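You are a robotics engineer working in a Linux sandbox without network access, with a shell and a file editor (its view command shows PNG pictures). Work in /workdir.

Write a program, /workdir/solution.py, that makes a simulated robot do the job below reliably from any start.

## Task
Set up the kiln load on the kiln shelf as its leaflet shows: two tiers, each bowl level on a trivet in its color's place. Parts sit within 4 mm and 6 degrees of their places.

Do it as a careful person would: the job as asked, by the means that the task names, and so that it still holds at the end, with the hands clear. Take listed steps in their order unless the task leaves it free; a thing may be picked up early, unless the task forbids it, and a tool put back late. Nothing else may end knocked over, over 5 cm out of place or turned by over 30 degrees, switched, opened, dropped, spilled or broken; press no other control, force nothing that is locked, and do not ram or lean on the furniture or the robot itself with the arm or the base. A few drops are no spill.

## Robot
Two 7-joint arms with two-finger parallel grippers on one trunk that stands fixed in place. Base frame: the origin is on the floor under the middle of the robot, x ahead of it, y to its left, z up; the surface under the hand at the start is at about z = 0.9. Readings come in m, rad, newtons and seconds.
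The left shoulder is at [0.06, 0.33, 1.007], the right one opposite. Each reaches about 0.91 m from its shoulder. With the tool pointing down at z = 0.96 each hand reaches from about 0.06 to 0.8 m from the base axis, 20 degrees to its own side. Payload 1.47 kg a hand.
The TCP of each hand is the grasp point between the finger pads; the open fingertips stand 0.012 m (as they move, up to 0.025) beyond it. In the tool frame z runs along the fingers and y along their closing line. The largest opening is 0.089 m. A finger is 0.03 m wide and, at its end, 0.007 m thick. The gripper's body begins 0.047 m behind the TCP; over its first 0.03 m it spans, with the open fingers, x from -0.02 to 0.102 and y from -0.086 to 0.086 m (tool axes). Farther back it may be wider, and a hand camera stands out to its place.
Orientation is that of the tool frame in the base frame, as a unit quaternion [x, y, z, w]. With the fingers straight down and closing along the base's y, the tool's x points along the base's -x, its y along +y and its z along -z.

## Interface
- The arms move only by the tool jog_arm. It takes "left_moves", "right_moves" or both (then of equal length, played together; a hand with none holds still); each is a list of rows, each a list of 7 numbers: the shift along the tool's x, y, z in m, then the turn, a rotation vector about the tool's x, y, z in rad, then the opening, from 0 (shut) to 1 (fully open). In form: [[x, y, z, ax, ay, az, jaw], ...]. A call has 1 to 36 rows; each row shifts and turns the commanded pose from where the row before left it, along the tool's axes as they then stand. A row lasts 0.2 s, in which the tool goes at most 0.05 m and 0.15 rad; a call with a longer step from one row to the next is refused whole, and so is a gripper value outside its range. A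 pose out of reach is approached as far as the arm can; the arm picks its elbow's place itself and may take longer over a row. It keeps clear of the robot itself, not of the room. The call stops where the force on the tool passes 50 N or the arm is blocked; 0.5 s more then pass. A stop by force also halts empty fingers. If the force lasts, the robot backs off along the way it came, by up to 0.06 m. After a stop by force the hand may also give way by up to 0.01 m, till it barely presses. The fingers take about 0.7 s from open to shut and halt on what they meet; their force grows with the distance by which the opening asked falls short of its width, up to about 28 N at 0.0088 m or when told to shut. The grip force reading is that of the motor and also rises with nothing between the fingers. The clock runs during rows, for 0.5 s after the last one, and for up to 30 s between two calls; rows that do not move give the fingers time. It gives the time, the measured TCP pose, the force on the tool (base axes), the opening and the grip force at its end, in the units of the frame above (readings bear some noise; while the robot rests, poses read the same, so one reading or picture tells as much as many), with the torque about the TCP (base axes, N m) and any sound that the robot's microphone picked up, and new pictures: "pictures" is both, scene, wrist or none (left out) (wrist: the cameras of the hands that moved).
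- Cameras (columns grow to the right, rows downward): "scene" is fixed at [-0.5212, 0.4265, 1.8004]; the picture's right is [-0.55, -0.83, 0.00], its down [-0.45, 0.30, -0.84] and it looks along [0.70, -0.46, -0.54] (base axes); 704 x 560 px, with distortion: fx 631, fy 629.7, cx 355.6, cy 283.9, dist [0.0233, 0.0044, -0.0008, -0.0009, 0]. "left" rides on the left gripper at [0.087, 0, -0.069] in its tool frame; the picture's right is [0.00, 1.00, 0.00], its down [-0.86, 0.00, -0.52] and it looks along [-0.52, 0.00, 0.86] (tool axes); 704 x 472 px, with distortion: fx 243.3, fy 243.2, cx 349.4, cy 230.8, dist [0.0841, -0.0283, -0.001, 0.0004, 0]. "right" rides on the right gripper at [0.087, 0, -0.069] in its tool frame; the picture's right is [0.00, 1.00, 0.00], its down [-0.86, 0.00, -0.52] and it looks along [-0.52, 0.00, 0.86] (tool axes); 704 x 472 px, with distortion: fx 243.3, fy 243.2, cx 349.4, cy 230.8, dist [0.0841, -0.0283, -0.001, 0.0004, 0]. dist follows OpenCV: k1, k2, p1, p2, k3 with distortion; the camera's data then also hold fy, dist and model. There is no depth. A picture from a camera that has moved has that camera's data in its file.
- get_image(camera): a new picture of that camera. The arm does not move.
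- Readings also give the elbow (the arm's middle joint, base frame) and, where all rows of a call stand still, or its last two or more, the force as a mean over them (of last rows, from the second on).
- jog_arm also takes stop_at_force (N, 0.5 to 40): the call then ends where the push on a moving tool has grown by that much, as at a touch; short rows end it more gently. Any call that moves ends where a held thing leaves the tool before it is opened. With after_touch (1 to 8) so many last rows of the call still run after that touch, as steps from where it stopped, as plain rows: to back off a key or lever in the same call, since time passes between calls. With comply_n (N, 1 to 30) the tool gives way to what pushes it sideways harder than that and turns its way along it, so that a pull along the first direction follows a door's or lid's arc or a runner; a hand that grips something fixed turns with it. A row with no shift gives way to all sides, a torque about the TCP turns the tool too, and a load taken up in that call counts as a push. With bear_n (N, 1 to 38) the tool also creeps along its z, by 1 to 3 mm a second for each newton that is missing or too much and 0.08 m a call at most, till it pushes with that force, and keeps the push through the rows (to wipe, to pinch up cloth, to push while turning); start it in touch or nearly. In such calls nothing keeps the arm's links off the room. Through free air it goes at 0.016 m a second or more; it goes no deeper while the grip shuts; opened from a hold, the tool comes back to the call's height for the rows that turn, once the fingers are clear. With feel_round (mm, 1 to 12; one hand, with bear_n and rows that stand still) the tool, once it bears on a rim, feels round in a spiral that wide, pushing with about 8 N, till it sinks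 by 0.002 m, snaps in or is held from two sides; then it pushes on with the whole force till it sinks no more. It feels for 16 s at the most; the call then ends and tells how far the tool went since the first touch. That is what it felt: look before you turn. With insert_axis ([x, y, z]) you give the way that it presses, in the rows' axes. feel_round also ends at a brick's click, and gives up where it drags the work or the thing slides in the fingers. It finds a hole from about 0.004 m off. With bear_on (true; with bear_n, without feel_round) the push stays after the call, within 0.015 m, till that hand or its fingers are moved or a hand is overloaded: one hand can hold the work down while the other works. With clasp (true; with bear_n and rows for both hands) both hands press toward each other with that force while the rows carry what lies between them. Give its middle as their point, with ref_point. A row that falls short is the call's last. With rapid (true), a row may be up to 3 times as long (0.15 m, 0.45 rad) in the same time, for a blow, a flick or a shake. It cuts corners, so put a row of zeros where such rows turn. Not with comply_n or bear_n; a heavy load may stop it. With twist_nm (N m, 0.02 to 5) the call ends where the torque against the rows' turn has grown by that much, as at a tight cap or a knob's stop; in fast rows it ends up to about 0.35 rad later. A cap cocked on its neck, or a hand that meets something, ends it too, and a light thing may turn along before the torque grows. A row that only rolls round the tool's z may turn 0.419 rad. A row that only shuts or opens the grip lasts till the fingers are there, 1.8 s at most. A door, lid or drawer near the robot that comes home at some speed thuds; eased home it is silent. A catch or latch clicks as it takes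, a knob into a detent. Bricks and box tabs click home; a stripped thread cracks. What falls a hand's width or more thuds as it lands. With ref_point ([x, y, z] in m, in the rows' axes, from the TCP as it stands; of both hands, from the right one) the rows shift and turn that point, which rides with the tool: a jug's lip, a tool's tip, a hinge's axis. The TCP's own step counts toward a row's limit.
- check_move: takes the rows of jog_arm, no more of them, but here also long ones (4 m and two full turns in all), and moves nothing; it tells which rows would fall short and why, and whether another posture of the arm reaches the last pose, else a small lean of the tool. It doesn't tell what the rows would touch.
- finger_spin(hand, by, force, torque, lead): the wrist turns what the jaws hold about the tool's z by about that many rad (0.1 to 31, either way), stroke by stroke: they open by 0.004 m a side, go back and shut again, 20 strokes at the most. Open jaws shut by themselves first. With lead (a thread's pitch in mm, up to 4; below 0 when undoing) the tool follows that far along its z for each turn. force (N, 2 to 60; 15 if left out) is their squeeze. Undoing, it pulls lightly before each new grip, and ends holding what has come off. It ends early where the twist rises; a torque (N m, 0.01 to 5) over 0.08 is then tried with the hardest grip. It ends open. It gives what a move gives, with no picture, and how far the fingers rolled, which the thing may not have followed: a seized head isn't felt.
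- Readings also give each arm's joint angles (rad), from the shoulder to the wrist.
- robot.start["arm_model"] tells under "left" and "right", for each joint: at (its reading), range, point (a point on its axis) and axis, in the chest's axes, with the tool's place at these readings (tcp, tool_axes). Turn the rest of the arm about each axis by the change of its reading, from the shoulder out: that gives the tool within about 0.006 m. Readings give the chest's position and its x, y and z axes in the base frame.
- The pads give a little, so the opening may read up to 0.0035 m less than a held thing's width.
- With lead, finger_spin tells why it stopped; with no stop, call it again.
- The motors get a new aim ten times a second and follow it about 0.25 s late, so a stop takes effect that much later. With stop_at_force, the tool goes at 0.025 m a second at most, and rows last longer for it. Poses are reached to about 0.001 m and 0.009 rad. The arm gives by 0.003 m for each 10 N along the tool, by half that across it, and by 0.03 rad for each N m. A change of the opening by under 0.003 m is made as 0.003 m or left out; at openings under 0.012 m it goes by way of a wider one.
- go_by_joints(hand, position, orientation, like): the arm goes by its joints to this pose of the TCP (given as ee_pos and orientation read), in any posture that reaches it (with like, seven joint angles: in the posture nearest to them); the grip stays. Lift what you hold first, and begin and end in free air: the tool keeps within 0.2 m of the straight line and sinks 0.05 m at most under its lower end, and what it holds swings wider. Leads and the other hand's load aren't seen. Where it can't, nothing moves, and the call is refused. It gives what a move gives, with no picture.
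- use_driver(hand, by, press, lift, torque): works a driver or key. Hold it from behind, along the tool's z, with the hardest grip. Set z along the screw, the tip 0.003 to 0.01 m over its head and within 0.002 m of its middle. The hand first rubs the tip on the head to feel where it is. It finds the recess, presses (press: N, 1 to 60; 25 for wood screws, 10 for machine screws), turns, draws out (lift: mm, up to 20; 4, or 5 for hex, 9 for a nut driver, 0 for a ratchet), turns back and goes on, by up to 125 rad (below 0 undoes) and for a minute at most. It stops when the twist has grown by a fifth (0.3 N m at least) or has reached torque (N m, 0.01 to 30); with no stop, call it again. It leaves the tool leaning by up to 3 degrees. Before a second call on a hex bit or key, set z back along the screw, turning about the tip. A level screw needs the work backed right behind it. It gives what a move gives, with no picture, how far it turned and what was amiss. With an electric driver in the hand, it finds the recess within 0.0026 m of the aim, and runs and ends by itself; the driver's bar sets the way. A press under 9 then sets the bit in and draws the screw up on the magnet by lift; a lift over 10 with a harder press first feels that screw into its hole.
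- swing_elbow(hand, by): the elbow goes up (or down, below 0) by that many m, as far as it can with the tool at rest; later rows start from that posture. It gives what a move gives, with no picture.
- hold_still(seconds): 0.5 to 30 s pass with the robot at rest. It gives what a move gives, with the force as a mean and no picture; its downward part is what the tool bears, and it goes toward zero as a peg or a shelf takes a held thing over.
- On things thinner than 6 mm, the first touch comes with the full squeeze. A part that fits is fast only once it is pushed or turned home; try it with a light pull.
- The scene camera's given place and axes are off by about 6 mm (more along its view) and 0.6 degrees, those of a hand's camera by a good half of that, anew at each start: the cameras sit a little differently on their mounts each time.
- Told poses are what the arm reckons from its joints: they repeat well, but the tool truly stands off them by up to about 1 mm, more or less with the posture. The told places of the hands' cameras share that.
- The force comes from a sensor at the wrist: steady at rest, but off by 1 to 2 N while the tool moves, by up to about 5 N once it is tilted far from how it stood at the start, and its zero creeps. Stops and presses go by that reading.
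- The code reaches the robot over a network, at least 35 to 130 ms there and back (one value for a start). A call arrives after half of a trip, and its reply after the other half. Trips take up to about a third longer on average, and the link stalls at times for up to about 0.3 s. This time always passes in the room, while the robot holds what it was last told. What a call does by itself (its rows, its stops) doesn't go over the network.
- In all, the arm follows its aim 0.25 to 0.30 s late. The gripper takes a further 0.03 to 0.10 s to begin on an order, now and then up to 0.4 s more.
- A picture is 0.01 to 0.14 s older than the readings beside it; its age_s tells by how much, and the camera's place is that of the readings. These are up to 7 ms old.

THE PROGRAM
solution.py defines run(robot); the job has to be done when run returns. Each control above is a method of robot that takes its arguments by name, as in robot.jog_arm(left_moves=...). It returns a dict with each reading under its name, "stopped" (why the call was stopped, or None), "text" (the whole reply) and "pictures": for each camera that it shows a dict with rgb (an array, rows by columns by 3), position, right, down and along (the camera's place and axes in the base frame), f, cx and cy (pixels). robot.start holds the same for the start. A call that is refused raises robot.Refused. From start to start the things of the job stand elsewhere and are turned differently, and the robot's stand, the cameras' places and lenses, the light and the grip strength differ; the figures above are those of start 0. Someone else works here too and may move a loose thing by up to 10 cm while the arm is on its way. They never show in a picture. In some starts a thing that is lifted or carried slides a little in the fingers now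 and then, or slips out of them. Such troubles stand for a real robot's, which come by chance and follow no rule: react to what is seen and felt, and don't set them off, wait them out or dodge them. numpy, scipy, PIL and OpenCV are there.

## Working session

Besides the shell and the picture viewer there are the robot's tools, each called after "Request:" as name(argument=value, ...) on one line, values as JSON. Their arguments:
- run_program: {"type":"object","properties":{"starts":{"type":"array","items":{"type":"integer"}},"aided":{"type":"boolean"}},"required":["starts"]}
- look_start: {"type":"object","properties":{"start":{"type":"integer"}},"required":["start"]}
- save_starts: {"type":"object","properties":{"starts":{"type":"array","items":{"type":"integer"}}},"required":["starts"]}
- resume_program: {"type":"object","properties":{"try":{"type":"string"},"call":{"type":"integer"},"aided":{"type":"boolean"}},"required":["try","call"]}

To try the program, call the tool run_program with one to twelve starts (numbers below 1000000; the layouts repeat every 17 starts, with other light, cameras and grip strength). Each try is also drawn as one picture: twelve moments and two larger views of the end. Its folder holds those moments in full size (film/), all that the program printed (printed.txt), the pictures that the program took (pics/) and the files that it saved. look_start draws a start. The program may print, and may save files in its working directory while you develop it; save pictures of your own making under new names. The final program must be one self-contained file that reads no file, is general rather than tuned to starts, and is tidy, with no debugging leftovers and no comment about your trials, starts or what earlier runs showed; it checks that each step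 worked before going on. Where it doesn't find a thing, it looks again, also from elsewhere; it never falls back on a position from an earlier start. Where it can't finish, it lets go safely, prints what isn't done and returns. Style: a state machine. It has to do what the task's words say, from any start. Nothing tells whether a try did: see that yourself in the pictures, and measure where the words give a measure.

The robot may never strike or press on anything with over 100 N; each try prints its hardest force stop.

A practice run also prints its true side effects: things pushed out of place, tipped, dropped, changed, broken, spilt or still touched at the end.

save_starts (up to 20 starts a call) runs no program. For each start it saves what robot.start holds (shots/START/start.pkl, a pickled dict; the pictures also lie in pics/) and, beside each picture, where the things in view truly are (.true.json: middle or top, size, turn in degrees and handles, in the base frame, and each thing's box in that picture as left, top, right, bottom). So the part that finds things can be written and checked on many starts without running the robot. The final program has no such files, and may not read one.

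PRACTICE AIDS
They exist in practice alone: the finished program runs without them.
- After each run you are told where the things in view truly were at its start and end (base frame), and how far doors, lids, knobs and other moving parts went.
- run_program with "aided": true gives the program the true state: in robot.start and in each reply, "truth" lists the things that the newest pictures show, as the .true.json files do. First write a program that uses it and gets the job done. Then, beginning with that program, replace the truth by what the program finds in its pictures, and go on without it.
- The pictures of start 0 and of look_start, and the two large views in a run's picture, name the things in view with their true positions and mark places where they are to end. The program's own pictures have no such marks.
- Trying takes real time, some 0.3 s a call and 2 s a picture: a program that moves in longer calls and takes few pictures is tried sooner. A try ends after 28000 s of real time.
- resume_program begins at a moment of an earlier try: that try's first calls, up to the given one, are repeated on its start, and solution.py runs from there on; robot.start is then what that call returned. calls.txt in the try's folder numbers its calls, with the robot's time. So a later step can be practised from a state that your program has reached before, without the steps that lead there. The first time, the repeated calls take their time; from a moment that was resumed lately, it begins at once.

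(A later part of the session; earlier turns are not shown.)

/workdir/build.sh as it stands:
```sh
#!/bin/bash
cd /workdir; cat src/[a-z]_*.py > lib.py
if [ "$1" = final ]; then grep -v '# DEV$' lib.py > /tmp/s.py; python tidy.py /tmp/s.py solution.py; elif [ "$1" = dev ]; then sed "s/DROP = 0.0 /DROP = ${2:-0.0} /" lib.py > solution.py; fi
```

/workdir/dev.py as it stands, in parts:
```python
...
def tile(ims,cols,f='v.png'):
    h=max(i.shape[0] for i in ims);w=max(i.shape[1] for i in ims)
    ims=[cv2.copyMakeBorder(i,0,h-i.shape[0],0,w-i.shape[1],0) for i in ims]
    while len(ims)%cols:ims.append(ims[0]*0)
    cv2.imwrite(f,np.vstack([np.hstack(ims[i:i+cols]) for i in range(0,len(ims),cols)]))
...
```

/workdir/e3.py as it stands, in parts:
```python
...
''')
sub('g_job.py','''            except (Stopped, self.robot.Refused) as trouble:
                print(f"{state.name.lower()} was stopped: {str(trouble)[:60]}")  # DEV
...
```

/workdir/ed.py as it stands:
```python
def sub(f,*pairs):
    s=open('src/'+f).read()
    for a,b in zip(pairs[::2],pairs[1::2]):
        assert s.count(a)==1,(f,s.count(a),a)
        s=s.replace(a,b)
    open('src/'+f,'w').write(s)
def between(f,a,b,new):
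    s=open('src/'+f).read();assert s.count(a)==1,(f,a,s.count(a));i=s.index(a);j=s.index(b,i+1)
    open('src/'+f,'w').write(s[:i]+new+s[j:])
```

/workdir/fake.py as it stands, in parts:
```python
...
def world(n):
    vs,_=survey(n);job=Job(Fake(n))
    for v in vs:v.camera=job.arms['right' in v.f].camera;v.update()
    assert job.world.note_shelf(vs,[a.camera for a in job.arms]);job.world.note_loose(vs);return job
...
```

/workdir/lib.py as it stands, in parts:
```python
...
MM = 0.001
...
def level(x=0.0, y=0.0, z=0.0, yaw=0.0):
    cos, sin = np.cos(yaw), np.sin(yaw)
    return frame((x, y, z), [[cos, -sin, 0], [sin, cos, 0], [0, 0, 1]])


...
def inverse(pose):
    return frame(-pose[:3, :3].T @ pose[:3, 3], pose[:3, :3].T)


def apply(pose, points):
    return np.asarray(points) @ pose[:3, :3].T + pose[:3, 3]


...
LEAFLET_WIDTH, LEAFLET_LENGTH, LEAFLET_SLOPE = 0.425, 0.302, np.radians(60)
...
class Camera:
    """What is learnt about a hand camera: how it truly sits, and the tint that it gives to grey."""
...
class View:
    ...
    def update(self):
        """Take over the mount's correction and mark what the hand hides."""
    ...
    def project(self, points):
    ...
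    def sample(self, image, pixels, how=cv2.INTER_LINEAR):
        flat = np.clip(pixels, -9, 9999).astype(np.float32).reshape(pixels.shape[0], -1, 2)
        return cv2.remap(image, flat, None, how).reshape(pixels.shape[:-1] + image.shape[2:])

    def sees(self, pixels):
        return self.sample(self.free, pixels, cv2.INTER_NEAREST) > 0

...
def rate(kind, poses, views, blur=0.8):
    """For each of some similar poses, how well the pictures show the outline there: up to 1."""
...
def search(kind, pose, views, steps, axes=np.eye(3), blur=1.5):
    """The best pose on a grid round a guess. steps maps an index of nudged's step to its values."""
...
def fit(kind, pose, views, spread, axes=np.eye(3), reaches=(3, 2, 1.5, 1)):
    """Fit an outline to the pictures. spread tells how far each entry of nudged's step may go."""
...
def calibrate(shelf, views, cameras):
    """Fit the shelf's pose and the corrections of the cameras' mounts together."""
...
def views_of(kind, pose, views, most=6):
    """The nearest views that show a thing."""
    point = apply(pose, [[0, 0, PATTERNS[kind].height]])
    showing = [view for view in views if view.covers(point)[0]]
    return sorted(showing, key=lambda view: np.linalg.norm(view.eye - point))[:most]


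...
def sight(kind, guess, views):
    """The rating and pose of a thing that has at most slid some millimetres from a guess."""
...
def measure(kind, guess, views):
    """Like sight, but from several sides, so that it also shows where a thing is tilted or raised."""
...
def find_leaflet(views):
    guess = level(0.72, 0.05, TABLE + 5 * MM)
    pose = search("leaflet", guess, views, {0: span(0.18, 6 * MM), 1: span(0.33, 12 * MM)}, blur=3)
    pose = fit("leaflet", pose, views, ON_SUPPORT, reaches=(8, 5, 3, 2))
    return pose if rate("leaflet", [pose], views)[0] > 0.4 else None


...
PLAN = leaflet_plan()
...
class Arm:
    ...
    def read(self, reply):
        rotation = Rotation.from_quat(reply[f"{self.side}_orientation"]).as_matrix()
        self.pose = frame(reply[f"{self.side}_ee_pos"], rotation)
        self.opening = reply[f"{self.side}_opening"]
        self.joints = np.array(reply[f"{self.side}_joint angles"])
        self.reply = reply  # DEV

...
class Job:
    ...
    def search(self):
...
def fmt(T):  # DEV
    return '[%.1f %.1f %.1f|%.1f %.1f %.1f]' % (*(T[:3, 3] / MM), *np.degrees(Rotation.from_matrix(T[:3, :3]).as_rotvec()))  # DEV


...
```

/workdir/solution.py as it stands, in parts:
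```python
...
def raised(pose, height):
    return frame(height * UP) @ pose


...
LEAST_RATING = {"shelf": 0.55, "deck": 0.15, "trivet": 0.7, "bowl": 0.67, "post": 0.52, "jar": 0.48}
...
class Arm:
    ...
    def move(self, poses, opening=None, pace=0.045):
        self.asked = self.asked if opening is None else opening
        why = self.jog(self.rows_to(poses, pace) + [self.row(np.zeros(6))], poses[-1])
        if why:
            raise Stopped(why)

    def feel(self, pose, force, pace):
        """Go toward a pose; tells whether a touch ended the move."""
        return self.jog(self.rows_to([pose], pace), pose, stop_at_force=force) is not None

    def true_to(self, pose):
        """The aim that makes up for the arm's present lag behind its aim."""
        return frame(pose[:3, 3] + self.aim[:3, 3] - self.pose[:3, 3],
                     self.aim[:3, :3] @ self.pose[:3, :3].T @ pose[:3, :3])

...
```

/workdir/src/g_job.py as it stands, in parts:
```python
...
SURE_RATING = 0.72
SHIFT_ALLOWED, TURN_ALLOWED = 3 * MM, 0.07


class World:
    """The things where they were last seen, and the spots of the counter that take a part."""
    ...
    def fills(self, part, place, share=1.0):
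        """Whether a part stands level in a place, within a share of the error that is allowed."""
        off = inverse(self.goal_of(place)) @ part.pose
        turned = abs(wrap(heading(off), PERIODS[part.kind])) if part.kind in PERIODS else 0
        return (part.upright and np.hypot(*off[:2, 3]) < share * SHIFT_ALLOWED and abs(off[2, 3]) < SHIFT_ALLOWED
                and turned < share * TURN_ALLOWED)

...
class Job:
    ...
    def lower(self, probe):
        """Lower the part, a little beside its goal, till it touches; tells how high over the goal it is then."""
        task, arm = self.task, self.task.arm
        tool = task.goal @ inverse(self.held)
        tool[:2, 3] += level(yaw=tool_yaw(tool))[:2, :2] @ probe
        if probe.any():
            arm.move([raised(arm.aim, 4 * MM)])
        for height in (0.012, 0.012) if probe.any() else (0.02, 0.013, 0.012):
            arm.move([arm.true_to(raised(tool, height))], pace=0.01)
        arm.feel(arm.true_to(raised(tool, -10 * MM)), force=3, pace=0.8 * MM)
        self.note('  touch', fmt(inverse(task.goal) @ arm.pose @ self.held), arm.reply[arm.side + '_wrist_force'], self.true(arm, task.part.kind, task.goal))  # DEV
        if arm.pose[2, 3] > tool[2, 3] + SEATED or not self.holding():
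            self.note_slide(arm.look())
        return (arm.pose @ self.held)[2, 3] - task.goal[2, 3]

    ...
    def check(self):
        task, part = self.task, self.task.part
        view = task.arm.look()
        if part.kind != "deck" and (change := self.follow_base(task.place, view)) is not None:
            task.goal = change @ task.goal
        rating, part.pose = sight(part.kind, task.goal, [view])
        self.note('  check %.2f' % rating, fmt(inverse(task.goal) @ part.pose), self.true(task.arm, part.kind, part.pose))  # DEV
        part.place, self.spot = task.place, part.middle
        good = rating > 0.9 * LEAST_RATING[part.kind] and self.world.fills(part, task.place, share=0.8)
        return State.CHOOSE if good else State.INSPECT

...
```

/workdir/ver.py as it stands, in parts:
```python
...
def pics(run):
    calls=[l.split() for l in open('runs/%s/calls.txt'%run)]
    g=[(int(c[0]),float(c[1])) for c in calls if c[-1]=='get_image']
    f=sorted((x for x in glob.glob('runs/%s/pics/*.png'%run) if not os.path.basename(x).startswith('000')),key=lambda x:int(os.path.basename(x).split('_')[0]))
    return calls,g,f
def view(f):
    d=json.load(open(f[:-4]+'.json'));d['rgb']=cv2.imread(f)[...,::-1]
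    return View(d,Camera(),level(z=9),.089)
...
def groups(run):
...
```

View /workdir/v.png

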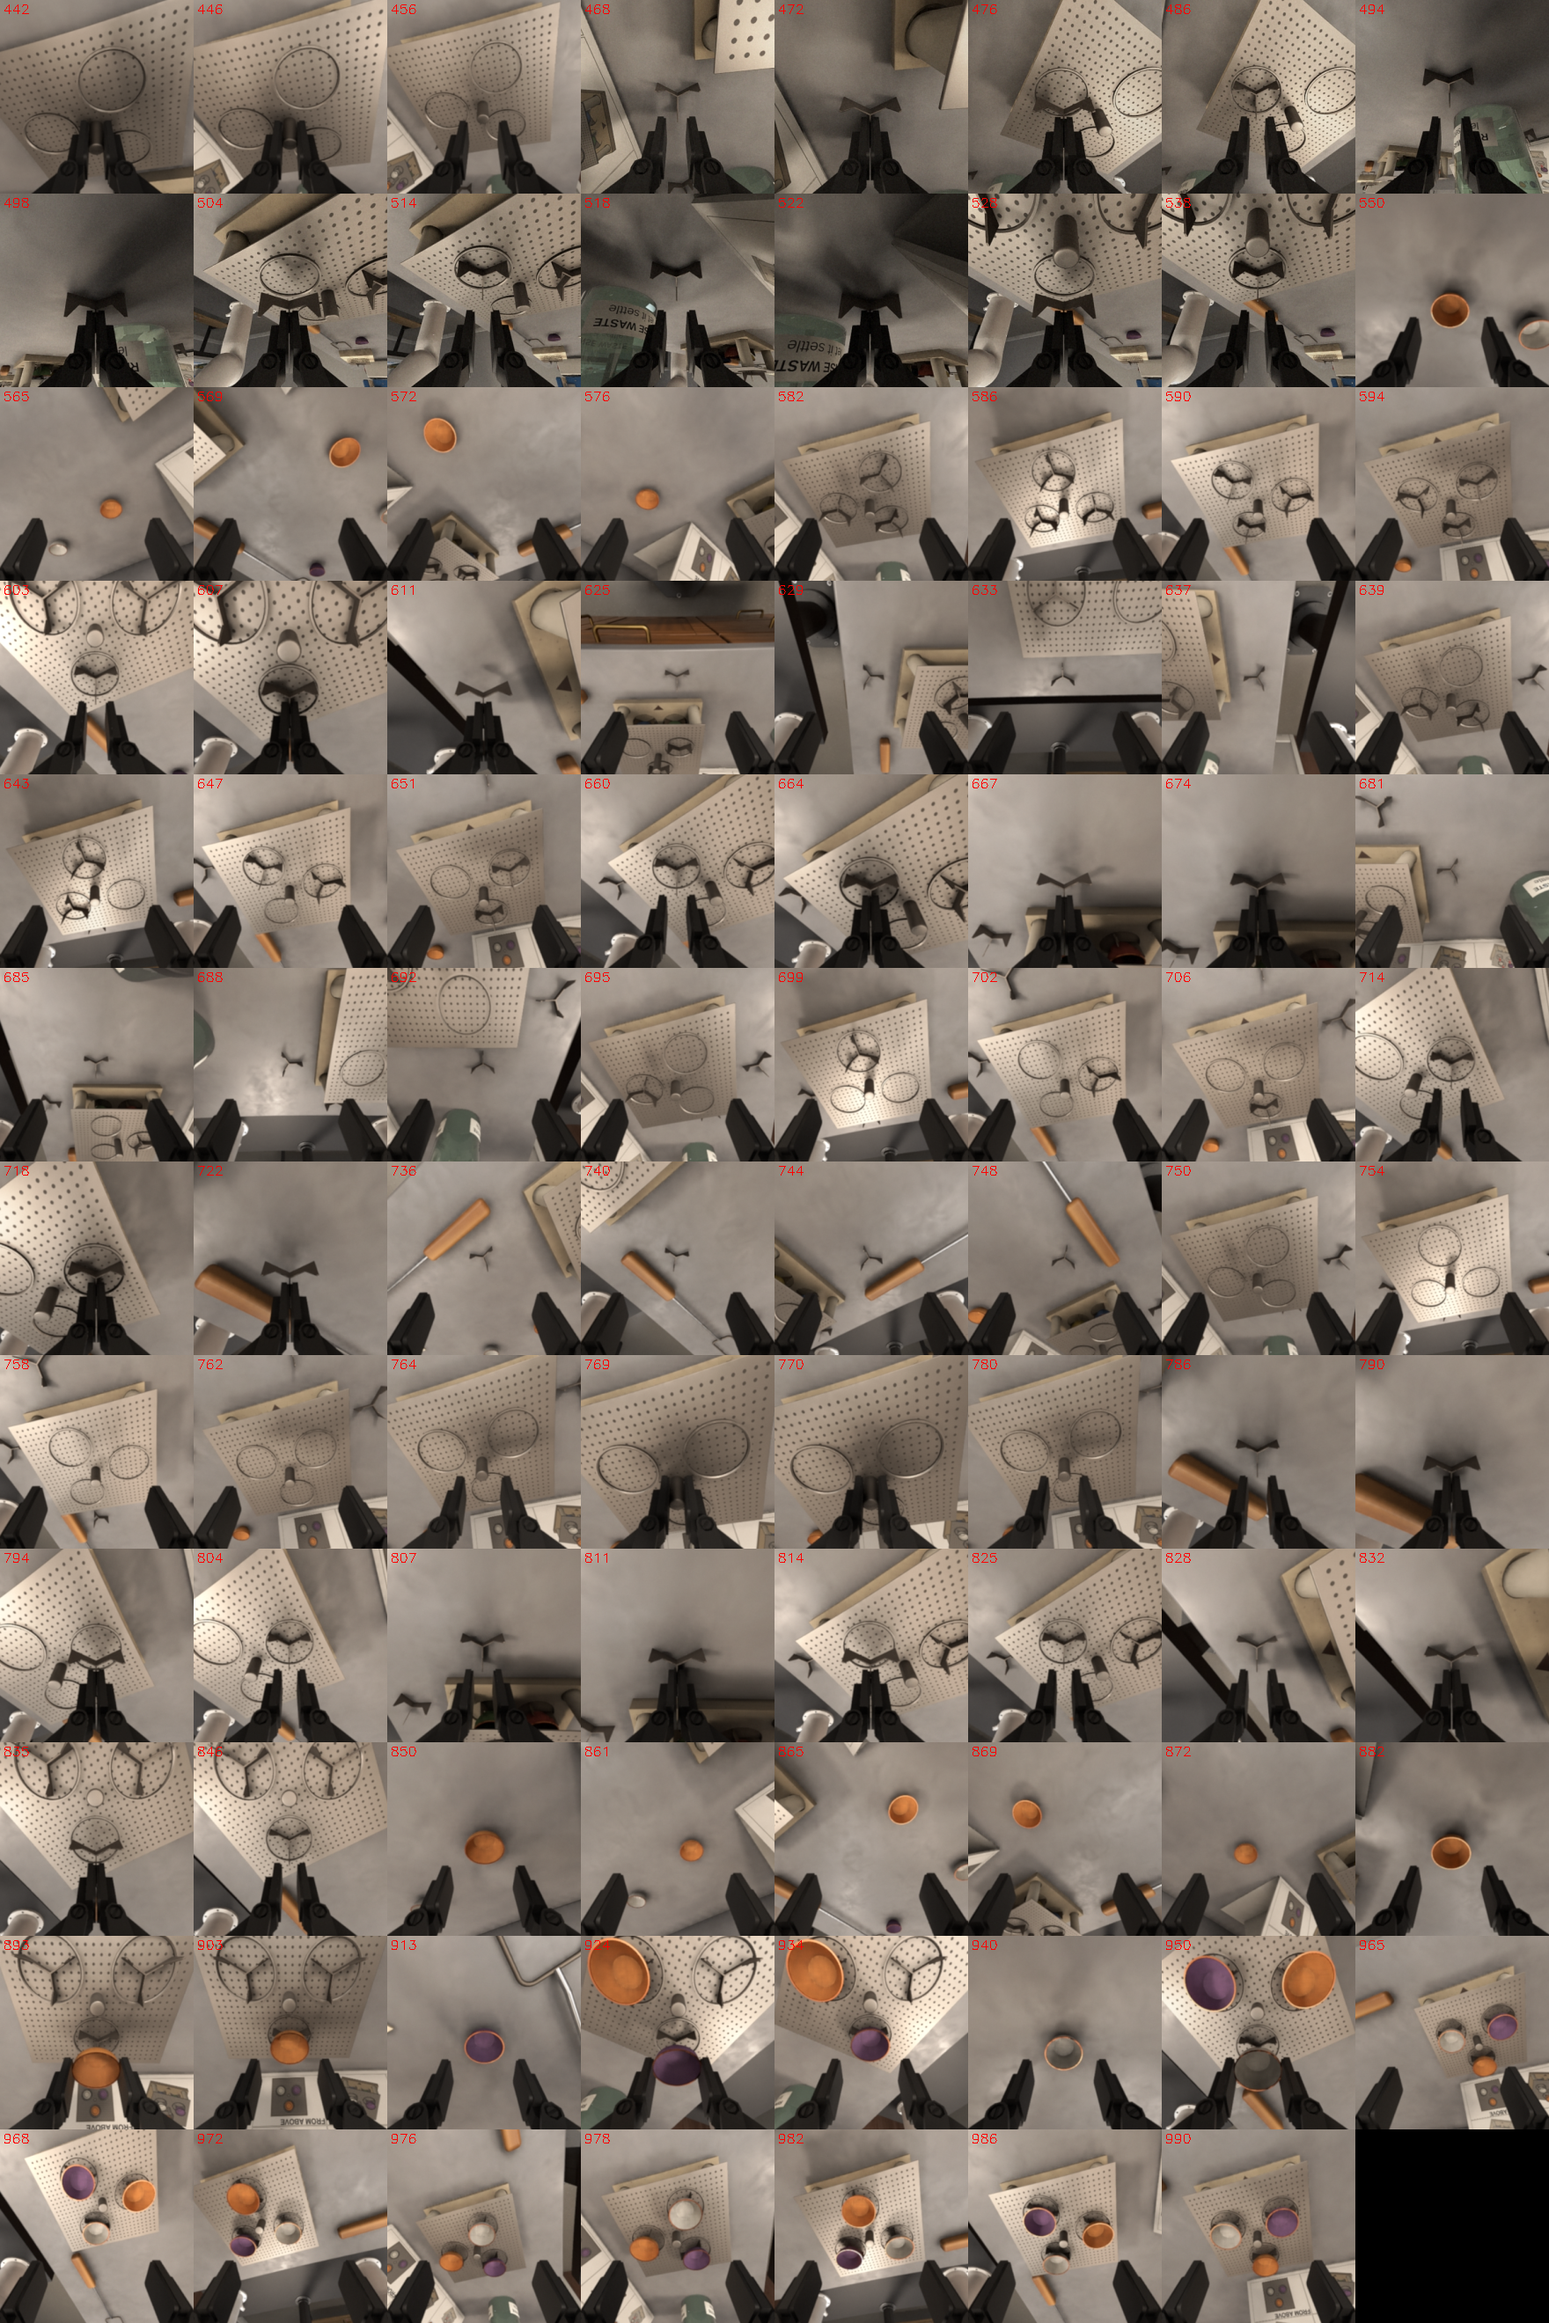

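```bash
cd /workdir && cat > t43.py <<'E'
from ver import *
run='020_start11905';S=level(.51,-.062,.9,0);S0=S.copy()
cams={'left':Camera(),'right':Camera()}
def V(f):
    v=view(f);v.camera=cams[f.split('_')[-1][:-4]];v.update();return v
calls,g,f=pics(run);sv=[V(x) for x in f[:21]]
for _ in range(2):S=calibrate(S,views_of('shelf',S,sv,30),list(cams.values()))
print('survey',fmt(inverse(S0)@S),[np.round(c.mount*1e3,1) for c in cams.values()])
vs=[V(x) for (k,t),x in zip(g,f) if 420<t<436];S1=measure('shelf',S,vs)[1];print(len(vs),'shelf before the deck',fmt(inverse(S0)@S1))
D=S1@PLAN[12].pose
for (k,t),x in zip(g,f):
    if round(t) in (456,476,486,504,514,528,538):
        v=V(x);D=sight('deck',D,[v])[1] if t<460 else fit('deck',D,[v],(MM, MM, 1e-6, 1e-6, 1e-6, 0.005), reaches=(4, 3, 2, 1.5));print(round(t),x[-9:],fmt(inverse(S1@PLAN[12].pose)@D),rate('deck',[D],[v]).round(2))
vs=[V(x) for (k,t),x in zip(g,f) if 580<t<596];print('round',fmt(inverse(S1@PLAN[12].pose)@measure('deck',D,vs)[1]))
E
python t43.py
```

```text
survey [0.3 0.0 -0.1|0.0 -0.0 0.2] [array([ 0.8, -0.4,  1. , -1.1,  6. , -0.6]), array([ 0.4, -1.9, -3.8, -0.3,  3.1,  1.7])]
4 shelf before the deck [0.0 -0.2 0.0|-0.0 -0.0 0.3]
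456 right.png [0.0 0.3 -0.2|-0.0 0.0 -0.0] [0.57]
476 _left.png [-0.0 0.1 -0.2|-0.0 0.0 -0.2] [0.73]
486 _left.png [0.5 0.4 -0.2|0.0 0.0 -0.1] [0.73]
504 _left.png [1.9 1.0 -0.2|-0.0 0.0 -0.3] [0.48]
514 _left.png [1.8 0.8 -0.2|-0.0 -0.0 -0.3] [0.55]
528 _left.png [2.3 1.2 -0.2|-0.0 -0.0 -0.2] [0.7]
538 _left.png [2.7 1.5 -0.2|-0.0 -0.0 -0.2] [0.72]
round [0.8 -0.1 0.1|-0.0 -0.0 -0.0]
```

```bash
cd /workdir && python - <<'E'
from ed import *
sub('g_job.py',
'''SHIFT_ALLOWED, TURN_ALLOWED = 3 * MM, 0.07
''','''SHIFT_ALLOWED, TURN_ALLOWED = 3 * MM, 0.07
# The deck hides the shelf, so they are measured apart and less alike; but its pins hold it in its place.
DECK_SHIFT_ALLOWED = 6 * MM
''',
'''        return (part.upright and np.hypot(*off[:2, 3]) < share * SHIFT_ALLOWED and abs(off[2, 3]) < SHIFT_ALLOWED
''','''        aside = DECK_SHIFT_ALLOWED if part.kind == "deck" else SHIFT_ALLOWED
        return (part.upright and np.hypot(*off[:2, 3]) < share * aside and abs(off[2, 3]) < SHIFT_ALLOWED
''',
'''        good = rating > 0.9 * LEAST_RATING[part.kind] and self.world.fills(part, task.place, share=0.8)
''','''        # A trivet has little room before a wing rests on the rim of its place.
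        share = 0.55 if part.kind == "trivet" else 0.8
        good = rating > 0.9 * LEAST_RATING[part.kind] and self.world.fills(part, task.place, share)
''',
'''        for height in (0.012, 0.012) if probe.any() else (0.02, 0.013, 0.012):
            arm.move([arm.true_to(raised(tool, height))], pace=0.01)
        arm.feel(arm.true_to(raised(tool, -10 * MM)), force=3, pace=0.8 * MM)
''','''        for height in (0.012, 0.012) if probe.any() else (0.02, 0.012):
            arm.move([arm.true_to(raised(tool, height))], pace=0.01)
        for height in (6 * MM, -10 * MM):
            if arm.feel(arm.true_to(raised(tool, height)), force=3, pace=0.8 * MM):
                break
''')
E
./build.sh dev; grep -n "DROP =" solution.py
```

```text
19:LOG = open('log.txt', 'w', buffering=1); DROP = 0.0  # DEV
```

Request:
run_program(starts=[4,5,1,6], aided=true)

```text
start 4: the program ran to its end; ended at 647 s after 458 calls; force stops 0; side effects: none; picture: runs/021_start4/film.png
truly, at the start (base frame, m): kiln shelf middle [0.415, -0.095, 0.907], turned -90.0 degrees; kiln post middle [0.536, -0.076, 0.927], turned -100.0 degrees; kiln post middle [0.643, -0.395, 0.927], turned 35.0 degrees; kiln post middle [0.448, 0.036, 0.927], turned 140.0 degrees; kiln post middle [0.358, -0.215, 0.927], turned 107.0 degrees; steel deck middle [0.5, -0.298, 0.92], turned -85.0 degrees; wing trivet middle [0.267, -0.026, 0.91], turned -93.0 degrees; red enamel bowl middle [0.513, -0.562, 0.91], turned 5.0 degrees; wing trivet middle [0.305, 0.053, 0.91], turned 120.0 degrees; yellow enamel bowl middle [0.555, -0.137, 0.91], turned -47.0 degrees; wing trivet middle [0.427, 0.099, 0.91], turned -78.0 degrees; green enamel bowl middle [0.611, -0.515, 0.91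], turned -108.0 degrees; wing trivet middle [0.546, 0.05, 0.91], turned -53.0 degrees; blue enamel bowl middle [0.442, -0.64, 0.91], turned -156.0 degrees; wing trivet middle [0.323, 0.162, 0.91], turned -12.0 degrees; orange enamel bowl middle [0.616, -0.617, 0.91], turned 129.0 degrees
truly, at the end (base frame, m): kiln shelf middle [0.415, -0.095, 0.907], turned -90.0 degrees; kiln post middle [0.342, -0.167, 0.936], turned -99.0 degrees; kiln post middle [0.487, -0.167, 0.936], turned 64.0 degrees; kiln post middle [0.344, -0.023, 0.936], turned 139.0 degrees; steel deck middle [0.414, -0.096, 0.975], turned -90.0 degrees; wing trivet middle [0.389, -0.062, 0.921], turned -90.0 degrees; wing trivet middle [0.459, -0.1, 0.975], turned 150.0 degrees; yellow enamel bowl middle [0.447, -0.128, 0.929], turned -15.0 degrees; wing trivet middle [0.397, -0.138, 0.975], turned -90.0 degrees; green enamel bowl middle [0.383, -0.062, 0.929], turned -47.0 degrees; wing trivet middle [0.388, -0.128, 0.921], turned -90.0 degrees; blue enamel bowl middle [0.382, -0.128, 0.929], turned -81.0 degrees; wing trivet middle [0.397, -0.055, 0.975], turned -90.0 degrees; orange enamel bowl middle [0.462, -0.095, 0.983], turned -157.0 degrees; purple enamel bowl middle [0.391, -0.055, 0.983], turned -42.0 degrees; wing trivet middle [0.446, -0.123, 0.921], turned 29.0 degrees
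The kiln load is set up.

start 5: the program ran to its end; ended at 703 s after 459 calls; force stops 0; side effects: none; picture: runs/021_start5/film.png
truly, at the start (base frame, m): kiln shelf middle [0.51, -0.062, 0.907], turned -90.0 degrees; kiln post middle [0.467, 0.079, 0.927], turned -52.0 degrees; kiln post middle [0.56, 0.078, 0.927], turned 171.0 degrees; kiln post middle [0.386, -0.161, 0.927], turned 105.0 degrees; kiln post middle [0.514, -0.442, 0.927], turned 88.0 degrees; steel deck middle [0.6, -0.26, 0.92], turned -90.0 degrees; wing trivet middle [0.367, -0.092, 0.91], turned 131.0 degrees; red enamel bowl middle [0.734, -0.522, 0.91], turned 25.0 degrees; wing trivet middle [0.383, 0.121, 0.91], turned -52.0 degrees; yellow enamel bowl middle [0.739, -0.194, 0.91], turned 60.0 degrees; wing trivet middle [0.618, 0.072, 0.91], turned -5.0 degrees; green enamel bowl middle [0.584, -0.396, 0.91], turned -161.0 degrees; wing trivet middle [0.625, 0.173, 0.91], turned -148.0 degrees; blue enamel bowl middle [0.665, -0.432, 0.91], turned -177.0 degrees; wing trivet middle [0.629, 0.244, 0.91], turned -104.0 degrees; orange enamel bowl middle [0.748, -0.308, 0.91], turned -127.0 degrees
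truly, at the end (base frame, m): kiln shelf middle [0.51, -0.062, 0.907], turned -90.0 degrees; kiln post middle [0.439, -0.135, 0.936], turned 155.0 degrees; kiln post middle [0.583, -0.134, 0.936], turned 105.0 degrees; kiln post middle [0.437, 0.01, 0.936], turned 149.0 degrees; steel deck middle [0.51, -0.062, 0.975], turned -90.0 degrees; yellow enamel bowl middle [0.543, -0.095, 0.929], turned 120.0 degrees; wing trivet middle [0.555, -0.056, 0.975], turned 31.0 degrees; wing trivet middle [0.474, -0.1, 0.921], turned 151.0 degrees; blue enamel bowl middle [0.477, -0.095, 0.929], turned -146.0 degrees; wing trivet middle [0.492, -0.104, 0.975], turned -89.0 degrees; orange enamel bowl middle [0.557, -0.061, 0.983], turned 39.0 degrees; wing trivet middle [0.492, -0.02, 0.975], turned -90.0 degrees; purple enamel bowl middle [0.485, -0.021, 0.983], turned 127.0 degrees; wing trivet middle [0.539, -0.098, 0.921], turned 150.0 degrees; white enamel bowl middle [0.486, -0.105, 0.983], turned 30.0 degrees; firing fork middle [0.42, -0.435, 0.911], turned -86.0 degrees
The kiln load is set up.

start 1: the program ran to its end; ended at 689 s after 455 calls; force stops 0; side effects: none; picture: runs/021_start1/film.png
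truly, at the start (base frame, m): kiln shelf middle [0.543, -0.105, 0.907], turned -93.0 degrees; kiln post middle [0.679, -0.195, 0.927], turned -174.0 degrees; kiln post middle [0.406, -0.089, 0.927], turned 162.0 degrees; kiln post middle [0.423, 0.055, 0.927], turned -105.0 degrees; kiln post middle [0.569, 0.062, 0.927], turned -112.0 degrees; steel deck middle [0.638, -0.325, 0.92], turned -92.0 degrees; wing trivet middle [0.489, 0.033, 0.91], turned -122.0 degrees; red enamel bowl middle [0.656, -0.571, 0.91], turned 109.0 degrees; wing trivet middle [0.723, 0.185, 0.91], turned 32.0 degrees; yellow enamel bowl middle [0.713, -0.089, 0.91], turned 125.0 degrees; wing trivet middle [0.682, -0.003, 0.91], turned -110.0 degrees; green enamel bowl middle [0.645, -0.49, 0.91], turned 94.0 degrees; wing trivet middle [0.625, 0.084, 0.91], turned -164.0 degrees; blue enamel bowl middle [0.778, -0.33, 0.91], turned -58.0 degrees; wing trivet middle [0.421, 0.165, 0.91], turned 140.0 degrees; orange enamel bowl middle [0.798, -0.487, 0.91], turned -17.0 degrees
truly, at the end (base frame, m): kiln shelf middle [0.543, -0.105, 0.907], turned -93.0 degrees; kiln post middle [0.619, -0.037, 0.936], turned -162.0 degrees; kiln post middle [0.474, -0.03, 0.936], turned -122.0 degrees; kiln post middle [0.468, -0.175, 0.936], turned -129.0 degrees; steel deck middle [0.543, -0.106, 0.975], turned -93.0 degrees; wing trivet middle [0.588, -0.103, 0.975], turned 28.0 degrees; wing trivet middle [0.527, -0.064, 0.975], turned -92.0 degrees; wing trivet middle [0.513, -0.151, 0.975], turned 147.0 degrees; orange enamel bowl middle [0.589, -0.108, 0.983], turned 25.0 degrees; purple enamel bowl middle [0.521, -0.064, 0.983], turned -124.0 degrees; white enamel bowl middle [0.518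, -0.145, 0.983], turned -141.0 degrees; firing fork middle [0.47, -0.485, 0.911], turned -86.0 degrees; settling jar lid middle [0.57, 0.2, 1.02], turned -90.0 degrees
The kiln load is set up.

start 6: the program ran to its end; ended at 717 s after 490 calls; force stops 0; side effects: none; picture: runs/021_start6/film.png
truly, at the start (base frame, m): kiln shelf middle [0.346, -0.164, 0.907], turned 2.0 degrees; kiln post middle [0.546, -0.042, 0.927], turned -7.0 degrees; kiln post middle [0.421, -0.012, 0.927], turned -10.0 degrees; kiln post middle [0.58, -0.095, 0.927], turned -178.0 degrees; kiln post middle [0.557, -0.166, 0.927], turned 94.0 degrees; steel deck middle [0.64, -0.371, 0.92], turned -2.0 degrees; wing trivet middle [0.259, -0.029, 0.91], turned -101.0 degrees; red enamel bowl middle [0.648, -0.534, 0.91], turned -19.0 degrees; wing trivet middle [0.353, 0.014, 0.91], turned 42.0 degrees; yellow enamel bowl middle [0.485, -0.307, 0.91], turned -161.0 degrees; wing trivet middle [0.479, -0.001, 0.91], turned 158.0 degrees; green enamel bowl middle [0.428, -0.554, 0.91], turned 97.0 degrees; wing trivet middle [0.516, 0.128, 0.91], turned -58.0 degrees; blue enamel bowl middle [0.612, -0.615, 0.91], turned 57.0 degrees; wing trivet middle [0.293, 0.235, 0.91], turned 29.0 degrees; orange enamel bowl middle [0.472, -0.451, 0.91], turned -114.0 degrees
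truly, at the end (base frame, m): kiln shelf middle [0.346, -0.164, 0.907], turned 2.0 degrees; kiln post middle [0.271, -0.096, 0.936], turned 10.0 degrees; kiln post middle [0.421, -0.233, 0.936], turned -32.0 degrees; kiln post middle [0.276, -0.238, 0.936], turned -176.0 degrees; steel deck middle [0.346, -0.165, 0.975], turned 2.0 degrees; wing trivet middle [0.379, -0.191, 0.921], turned 3.0 degrees; wing trivet middle [0.339, -0.119, 0.975], turned 122.0 degrees; green enamel bowl middle [0.315, -0.198, 0.929], turned 160.0 degrees; wing trivet middle [0.393, -0.19, 0.975], turned -117.0 degrees; blue enamel bowl middle [0.381, -0.195, 0.929], turned 105.0 degrees; orange enamel bowl middle [0.343, -0.116, 0.983], turned -67.0 degrees; wing trivet middle [0.304, -0.184, 0.975], turned 3.0 degrees; purple enamel bowl middle [0.305, -0.191, 0.983], turned -21.0 degrees; wing trivet middle [0.309, -0.201, 0.921], turned 122.0 degrees; white enamel bowl middle [0.388, -0.187, 0.983], turned -34.0 degrees; firing fork middle [0.32, -0.535, 0.911], turned -86.0 degrees
Trouble in CARRY: stopped in row 12 (right hand): the held thing left the tool; the commanded pose
The kiln load is set up.
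```

```bash
cd /workdir && python st.py 021 | grep -v "^ \|^021" ; grep -h "INSPECT\|VACATE\|LOST\|STOP\|found\|ASIDE" runs/021_start*/log.txt; grep -h "check 0" runs/021_start*/log.txt | grep -o "T<.*>" | head -0; grep -h "review" runs/021_start*/log.txt | grep -o "off \[.*" | tr -d '[]|' | awk '{d=sqrt($2*$2+$3*$3); if(d>1.7)print}'
```

```text
bowl 15 mean [-0.29  0.25  0.  ] sd [1.23 0.96 0.  ] d pct [1.4 2.4 2.9]
bowl^ 12 mean [-0.73  0.19 -0.01] sd [1.24 0.66 0.03] d pct [1.1 2.6 3.4]
deck 4 mean [-0.2  -0.12  0.02] sd [0.16 0.29 0.11] d pct [0.3 0.6 0.7]
post 16 mean [-0.32 -0.13  0.  ] sd [0.63 0.44 0.  ] d pct [0.8 1.2 1.6]
trivet 16 mean [-0.08  0.16  0.12] sd [0.32 0.35 0.47] d pct [0.4 0.7 0.8]
trivet^ 12 mean [-0.28 -0.02  0.41] sd [0.42 0.38 0.74] d pct [0.6 0.8 0.9]

bowl touch mean [-0.16 -0.23 -0.22] sd [0.62 0.52 0.53] corr with check 0.42 0.53 d [0.8 1.3 1.6]
bowl^ touch mean [-0.22  0.19 -0.72] sd [0.31 0.44 0.4 ] corr with check -0.08 -0.42 d [0.5 0.8 1.3]
deck touch mean [-0.15  0.2  -0.05] sd [0.3  0.32 0.27] corr with check 0.64 0.97 d [0.5 0.6 0.7]
post touch mean [-0.02  0.22 -0.38] sd [0.61 0.67 0.39] corr with check 0.55 0.61 d [0.5 1.6 1.9]
trivet touch mean [-0.01  0.08  0.22] sd [0.35 0.27 0.2 ] corr with check 0.73 0.62 d [0.4 0.5 1. ]
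trivet^ touch mean [-0.01 -0.09 -0.48] sd [0.29 0.29 0.24] corr with check 0.49 0.63 d [0.4 0.5 0.7]
  269 INSPECT [ 0.578 -0.139  0.929] right 4
  464 INSPECT [ 0.543 -0.106  0.907] right 4
  670 INSPECT [ 0.519 -0.144  0.984] right 4
  684 INSPECT [ 0.543 -0.106  0.96 ] right 4
  234 INSPECT [ 0.449 -0.129  0.929] right 4
  415 INSPECT [ 0.415 -0.096  0.907] right 4
  538 INSPECT [ 0.391 -0.137  0.976] right 4
  580 INSPECT [ 0.459 -0.098  0.984] right 4
  643 INSPECT [ 0.415 -0.097  0.96 ] right 4
  155 INSPECT [ 0.371 -0.088  0.91 ] right 4
   found trivet  0.84 [ 0.36  -0.018  0.91 ] tilt 0 from [ 0.371 -0.088  0.91 ]
  299 INSPECT [ 0.54  -0.094  0.929] right 4
  491 INSPECT [ 0.51  -0.062  0.907] right 4
  698 INSPECT [ 0.51  -0.062  0.96 ] right 4
  378 INSPECT [ 0.345 -0.164  0.907] right 4
  458 STOP carry: stopped in row 12 (right hand): the held thing left the tool; the commanded pose is now the measured one
  477 INSPECT [ 0.444 -0.049  0.91 ] right 4
   found trivet  0.92 [ 0.455 -0.066  0.91 ] tilt 180 from [ 0.444 -0.049  0.91 ]
  493 ASIDE trivet [0.35 0.01] tilt 180>90 left cost 11.0 [ 0.455 -0.066] pitch 0.70 -0.87
  533 INSPECT [0.357 0.01  0.913] left 4
  533 ASIDE trivet [0.36 0.01] tilt 90>0 left cost 9.0 [0.346 0.012] pitch -0.87 0.70
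  552 INSPECT [0.356 0.012 0.913] left 4
   found trivet  0.80 [0.356 0.012 0.913] tilt 90 from [0.356 0.012 0.913]
  552 ASIDE trivet [0.36 0.01] tilt 90>0 left cost 9.1 [0.346 0.012] pitch 0.70 -0.87
  600 INSPECT [0.357 0.01  0.91 ] left 4
  713 INSPECT [ 0.345 -0.165  0.96 ] right 4
off -1.8 -0.5 -0.0-0.0 0.0 -0.1 
off -1.8 -0.5 0.0-0.0 0.0 -0.1 
off 1.0 -1.4 0.1-0.0 0.0 -120.5 
off 1.3 -1.7 0.0-0.0 0.0 0.1 
off -1.5 1.0 -0.00.0 0.0 0.0 
off 2.2 -0.9 0.00.0 0.0 0.0 
```

```bash
cd /workdir && cat > st2.py <<'E'
exec(open('st.py').read().split('for k in sorted')[0])
for k,d,v,r in out:
    c=[l for l in r['lines'] if '  touch ' in l][-1]
    w=list(map(float,re.search(r'\[(\S+) (\S+) (\S+)\|(\S+) (\S+) (\S+)\]',c).groups()))
    if np.hypot(*w[:2])>1.05 or d>2.2:
        print(r['f'],r['t'],r['name'],r['arm'],r['pitch']);print('\n'.join(l[:130] for l in r['lines'] if 'touch' in l or 'check' in l or 'held' in l))
E
python st2.py 021; sed -n '/ 493 ASIDE/,/ 600 INSPECT/p' runs/021_start6/log.txt | cut -c1-150 | grep -v "free\|review\|hyp"
```

```text
021_start1 203 red bowl right -0.00
  218   held 43.6 0.74 [-0.0 -0.0 -1.0|0.0 0.0 0.0] T<-0.5 0.2 1.1|-56.2 t1>
  226   touch [1.4 -0.1 -0.8|-0.1 -0.4 -0.0] [-0.4, 0.2, 1.1] T<0.2 -0.4 0.1|-56.4 t0>
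  229   check 0.78 [-0.6 -0.4 0.0|0.0 -0.0 -0.0] T<0.6 -0.1 0.1|-56.4 t0>
021_start1 229 yellow bowl right 0.30
  242   held 43.6 0.73 [-0.0 0.0 0.0|0.0 0.0 0.0] T<-0.4 -0.0 -0.3|-114.4 t0>
  250   touch [-1.2 0.0 0.2|-0.1 0.2 0.1] [-0.5, -0.5, 1.3] T<-0.6 -0.2 0.1|-114.4 t0>
  252   check 0.72 [-2.5 1.5 0.0|-0.0 -0.0 0.0] T<2.0 -1.7 0.1|-114.4 t0>
021_start1 294 blue bowl right 0.30
  309   held 43.6 0.76 [0.0 0.0 -0.0|0.0 0.0 0.0] T<0.9 -0.4 -0.1|1.6 t1>
  316   touch [-1.1 -1.1 -0.0|-0.1 0.0 -0.1] [0.5, -0.1, -0.3] T<-0.9 -1.3 0.1|1.6 t0>
  319   check 0.83 [-1.5 -0.6 -0.0|-0.0 0.0 -0.0] T<0.5 -0.7 0.1|1.6 t0>
021_start1 366 front left post right -0.00
  378   held 22.1 0.53 [0.0 0.0 -0.5|0.0 0.0 0.0] T<0.5 -1.0 0.2|-149.6 t1>
  385   touch [0.2 -0.1 2.8|-0.0 -0.0 0.2] [-0.1, 0.1, 0.7] T<0.7 -0.8 4.1|-149.4 t1>
  385   held 22.1 0.60 [0.0 -0.0 0.0|0.0 0.0 0.0] T<0.5 -0.7 1.2|-149.6 t1>
  392   touch [2.2 -0.5 3.8|-0.0 -0.4 0.3] [-0.2, 0.0, 0.7] T<2.5 -1.7 5.1|-149.4 t1>
  392   held 22.1 0.60 [0.0 -0.0 -0.0|0.0 0.0 0.0] T<0.3 -1.2 1.2|-149.7 t1>
  400   touch [-0.2 0.8 2.4|-0.1 -0.2 0.3] [-0.9, 1.6, 1.0] T<0.7 -0.8 3.1|-149.4 t1>
  400   held 22.1 0.66 [-0.0 -0.0 -0.0|0.0 0.0 0.0] T<-0.0 -1.1 0.6|-149.7 t1>
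  409   touch [0.7 1.5 -0.8|0.1 0.0 0.1] [0.3, 0.7, 0.6] T<1.2 0.1 0.1|-149.4 t1>
  412   check 0.63 [0.0 0.3 -0.0|-0.0 -0.0 -0.0] T<1.0 -0.4 0.1|-149.4 t0>
021_start1 629 white bowl right -0.15
  644   held 42.9 0.73 [0.0 0.0 0.0|0.0 0.0 0.0] T[[0.51, -0.138, 0.929], 0]
  651   touch [-0.5 0.1 -0.4|0.1 0.0 -0.1] [-0.3, 0.3, 0.9] T[[0.51, -0.138, 0.929], 0]
  654   check 0.76 [-2.7 -0.1 0.0|0.0 0.0 -0.0] T[[0.51, -0.138, 0.929], 0]
021_start4 351 front right post right 0.00
  362   held 22.1 0.65 [-0.0 0.0 0.0|0.0 0.0 0.0] T<-0.9 0.3 0.1|95.9 t1>
  368   touch [-0.2 0.7 3.5|0.0 -0.2 -0.1] [-0.6, -0.4, 0.2] T<-1.1 0.8 3.0|95.2 t1>
  368   held 22.1 0.76 [0.0 0.0 -0.0|0.0 0.0 0.0] T<-0.9 0.1 -0.5|95.3 t1>
  375   touch [0.9 0.1 3.8|0.1 -0.1 -0.1] [-0.4, 0.3, 0.1] T<0.1 0.1 4.0|95.2 t1>
  375   held 22.1 0.71 [-0.0 -0.0 -0.5|0.0 0.0 0.0] T<-0.8 0.0 0.7|95.3 t1>
  382   touch [-1.7 -0.3 3.1|0.0 -0.2 -0.1] [-0.6, -0.5, 0.0] T<-2.1 0.5 3.0|95.2 t1>
  382   held 22.1 0.72 [0.0 0.0 0.0|0.0 0.0 0.0] T<-0.4 0.9 -0.1|95.3 t1>
  389   touch [-0.3 0.2 2.2|-0.3 0.2 -0.1] [-0.2, -0.2, -0.2] T<-0.2 1.0 3.0|95.2 t0>
  389   held 22.1 0.71 [-0.0 0.0 0.0|0.0 0.0 0.0] T<0.1 0.9 0.8|95.3 t0>
  397   touch [-0.3 -1.5 -0.3|0.0 -0.2 -0.1] [0.1, -0.4, 0.5] T<-0.6 -1.1 0.0|95.2 t1>
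  400   check 0.63 [-0.4 -0.9 -0.0|0.0 -0.0 0.0] T<-0.1 -0.2 0.0|96.2 t0>
021_start4 538 orange bowl right 0.00
  557   held 43.7 0.69 [-0.0 -0.0 -0.5|0.0 0.0 0.0] T<-0.9 0.5 -0.2|-66.0 t0>
  564   touch [0.2 1.3 -0.9|0.1 -0.1 -0.5] [-0.2, -0.6, 0.6] T<-0.7 2.1 -0.6|-66.8 t0>
  567   check 0.67 [-3.2 -1.0 0.0|-0.0 -0.0 -0.0] T<2.7 3.5 -0.6|-66.9 t0>
021_start5 254 yellow bowl right 0.30
  274   held 43.7 0.68 [0.0 0.0 -0.5|0.0 0.0 0.0] T<-0.3 -0.4 0.1|90.1 t0>
  281   touch [-0.2 -0.0 -0.3|-0.1 -0.2 -0.0] [0.4, 0.8, 2.0] T<-0.4 -0.4 0.1|89.8 t0>
  284   check 0.74 [2.0 1.9 0.0|0.0 -0.0 0.0] T<-2.4 -2.5 0.1|89.8 t0>
021_start5 372 back right post right -0.00
  384   held 22.1 0.71 [-0.0 0.0 -0.0|0.0 0.0 0.0] T<-0.2 -1.2 -0.1|90.0 t0>
  390   touch [-0.1 -0.5 3.5|0.1 -0.1 0.2] [-0.4, 0.0, -0.2] T<-0.2 -1.6 3.1|89.7 t0>
  390   held 22.1 0.71 [-0.0 0.0 -0.0|0.0 0.0 0.0] T<-0.2 -1.1 -0.4|89.5 t0>
  398   touch [0.6 -0.3 3.8|0.2 0.1 0.2] [-0.4, -0.1, 0.3] T<0.7 -1.8 4.1|89.7 t0>
  398   held 22.1 0.69 [0.0 -0.0 -0.0|0.0 0.0 0.0] T<0.2 -1.6 0.3|89.5 t0>
  406   touch [-1.6 0.1 0.3|-0.0 -0.2 0.2] [-0.1, 0.1, 0.8] T<-1.2 -1.3 0.1|89.7 t0>
  408   check 0.70 [-1.1 0.2 -0.0|-0.0 -0.0 -0.0] T<0.0 -1.4 0.1|89.7 t0>
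021_start5 408 front left post right -0.00
  423   held 21.6 0.49 [-0.0 -0.0 -0.0|0.0 0.0 0.0] T<-0.2 -2.5 0.0|102.7 t1>
  429   touch [0.3 0.5 2.7|0.2 -0.3 0.1] [-0.4, 0.6, -0.2] T<0.3 -1.8 3.1|103.7 t0>
  429   held 21.2 0.62 [-0.0 -0.0 -0.5|0.0 0.0 0.0] T<0.0 -2.3 0.8|103.6 t0>
  436   touch [1.6 0.2 3.2|0.2 0.1 -0.3] [-0.2, -0.4, 0.5] T<1.7 -1.8 4.1|102.7 t0>
  436   held 21.2 0.58 [0.0 0.0 -0.0|0.0 0.0 0.0] T<0.1 -2.0 0.8|103.0 t0>
  444   touch [-0.5 0.2 2.7|-0.3 0.0 0.2] [-0.5, -0.3, 0.7] T<-1.1 -1.8 3.1|103.7 t1>
  444   held 21.2 0.64 [0.0 0.0 0.0|0.0 0.0 0.0] T<-0.6 -2.0 0.3|103.5 t1>
  452   touch [1.1 1.5 -0.6|0.2 0.1 -0.3] [-0.2, 0.4, 1.2] T<0.3 -0.4 0.1|102.7 t0>
  455   check 0.70 [0.6 0.6 -0.0|-0.0 0.0 -0.0] T<-0.0 -0.8 0.1|103.7 t0>
  493 ASIDE trivet [0.35 0.01] tilt 180>90 left cost 11.0 [ 0.455 -0.066] pitch 0.70 -0.87
  500   hover 0.57 [2.1 0.5 0.0|0.0 0.0 0.8] T[[0.455, -0.072, 0.91], 180]
  504   shut 1.6 0.40 [-1.3 1.8 0.4|0.0 -0.1 7.4] T[[0.455, -0.073, 0.91], 180]
  509   held 1.6 0.51 [-0.0 0.0 -0.0|0.0 0.0 0.0] T[[0.356, 0.007, 0.933], 91]
  515   touch [3.5 0.1 -0.2|0.1 -0.1 0.0] [0.7, 0.4, -0.5] T[[0.356, 0.006, 0.913], 91]
  515   held 1.6 0.54 [-0.0 0.0 0.0|0.0 0.0 0.0] T[[0.356, 0.006, 0.913], 91]
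  533 INSPECT [0.357 0.01  0.913] left 4
  533 ASIDE trivet [0.36 0.01] tilt 90>0 left cost 9.0 [0.346 0.012] pitch -0.87 0.70
  538   hover 0.53 [-0.0 0.2 0.0|-0.0 0.0 0.0] T[[0.356, 0.007, 0.91], 90]
  552 INSPECT [0.356 0.012 0.913] left 4
  552   truth [('trivet', [0.317, -0.135, 0.921], 0), ('trivet', [0.339, -0.119, 0.975], 0), ('trivet', [0.356, 0.007, 0.91], 90), ('trivet', [0.377, 
   found trivet  0.80 [0.356 0.012 0.913] tilt 90 from [0.356 0.012 0.913]
  552 ASIDE trivet [0.36 0.01] tilt 90>0 left cost 9.1 [0.346 0.012] pitch 0.70 -0.87
  567   hover 0.77 [0.0 0.3 -0.6|0.7 -0.0 -0.0] T[[0.356, 0.007, 0.91], 90]
  571   shut 1.6 0.72 [-0.1 -1.7 0.3|-5.7 -0.4 0.3] T[[0.356, 0.008, 0.911], 90]
  575   held 1.6 0.40 [-0.0 0.0 0.0|0.0 0.0 0.0] T<1.2 0.4 -2.2|-1.0 t6>
  582   touch [-0.5 -0.2 1.3|-0.5 0.4 0.0] [0.2, 0.4, 0.1] T<0.8 0.9 0.0|-0.0 t5>
  600 INSPECT [0.357 0.01  0.91 ] left 4
```

```bash
cd /workdir && cat > t44.py <<'E'
from ver import *
ims=[]
for run in ('020_start3400','020_start11905','020_start8503','020_start5101'):
    calls,g,f=pics(run);vs=[view(x) for x in f];P=find_leaflet(vs[:21])
    u=np.linspace(LEAFLET_WIDTH/2,-LEAFLET_WIDTH/2,700);s=np.linspace(LEAFLET_LENGTH,0,497)
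    pts=apply(P,np.stack(np.broadcast_arrays(s[:,None]*np.cos(LEAFLET_SLOPE),u[None,:],s[:,None]*np.sin(LEAFLET_SLOPE)),-1))
    best=np.zeros(pts.shape[:2]);im=np.zeros(pts.shape,np.uint8);n=P[:3,:3]@[-np.sin(LEAFLET_SLOPE),0,np.cos(LEAFLET_SLOPE)]
    for v in vs[:21]:
        px=v.project(pts);r=v.eye-pts;d=np.linalg.norm(r,axis=-1);q=v.sees(px)*((r@n)/d)/d**2*((-r@v.pose[:3,2])>.02)
        m=q>best;best[m]=q[m];im[m]=np.uint8(np.clip(v.sample(v.rgb,px,cv2.INTER_CUBIC),0,255))[m][:,::-1]
    ims.append(im)
tile(ims,2)
E
python t44.py
```

```text
(no output)
```

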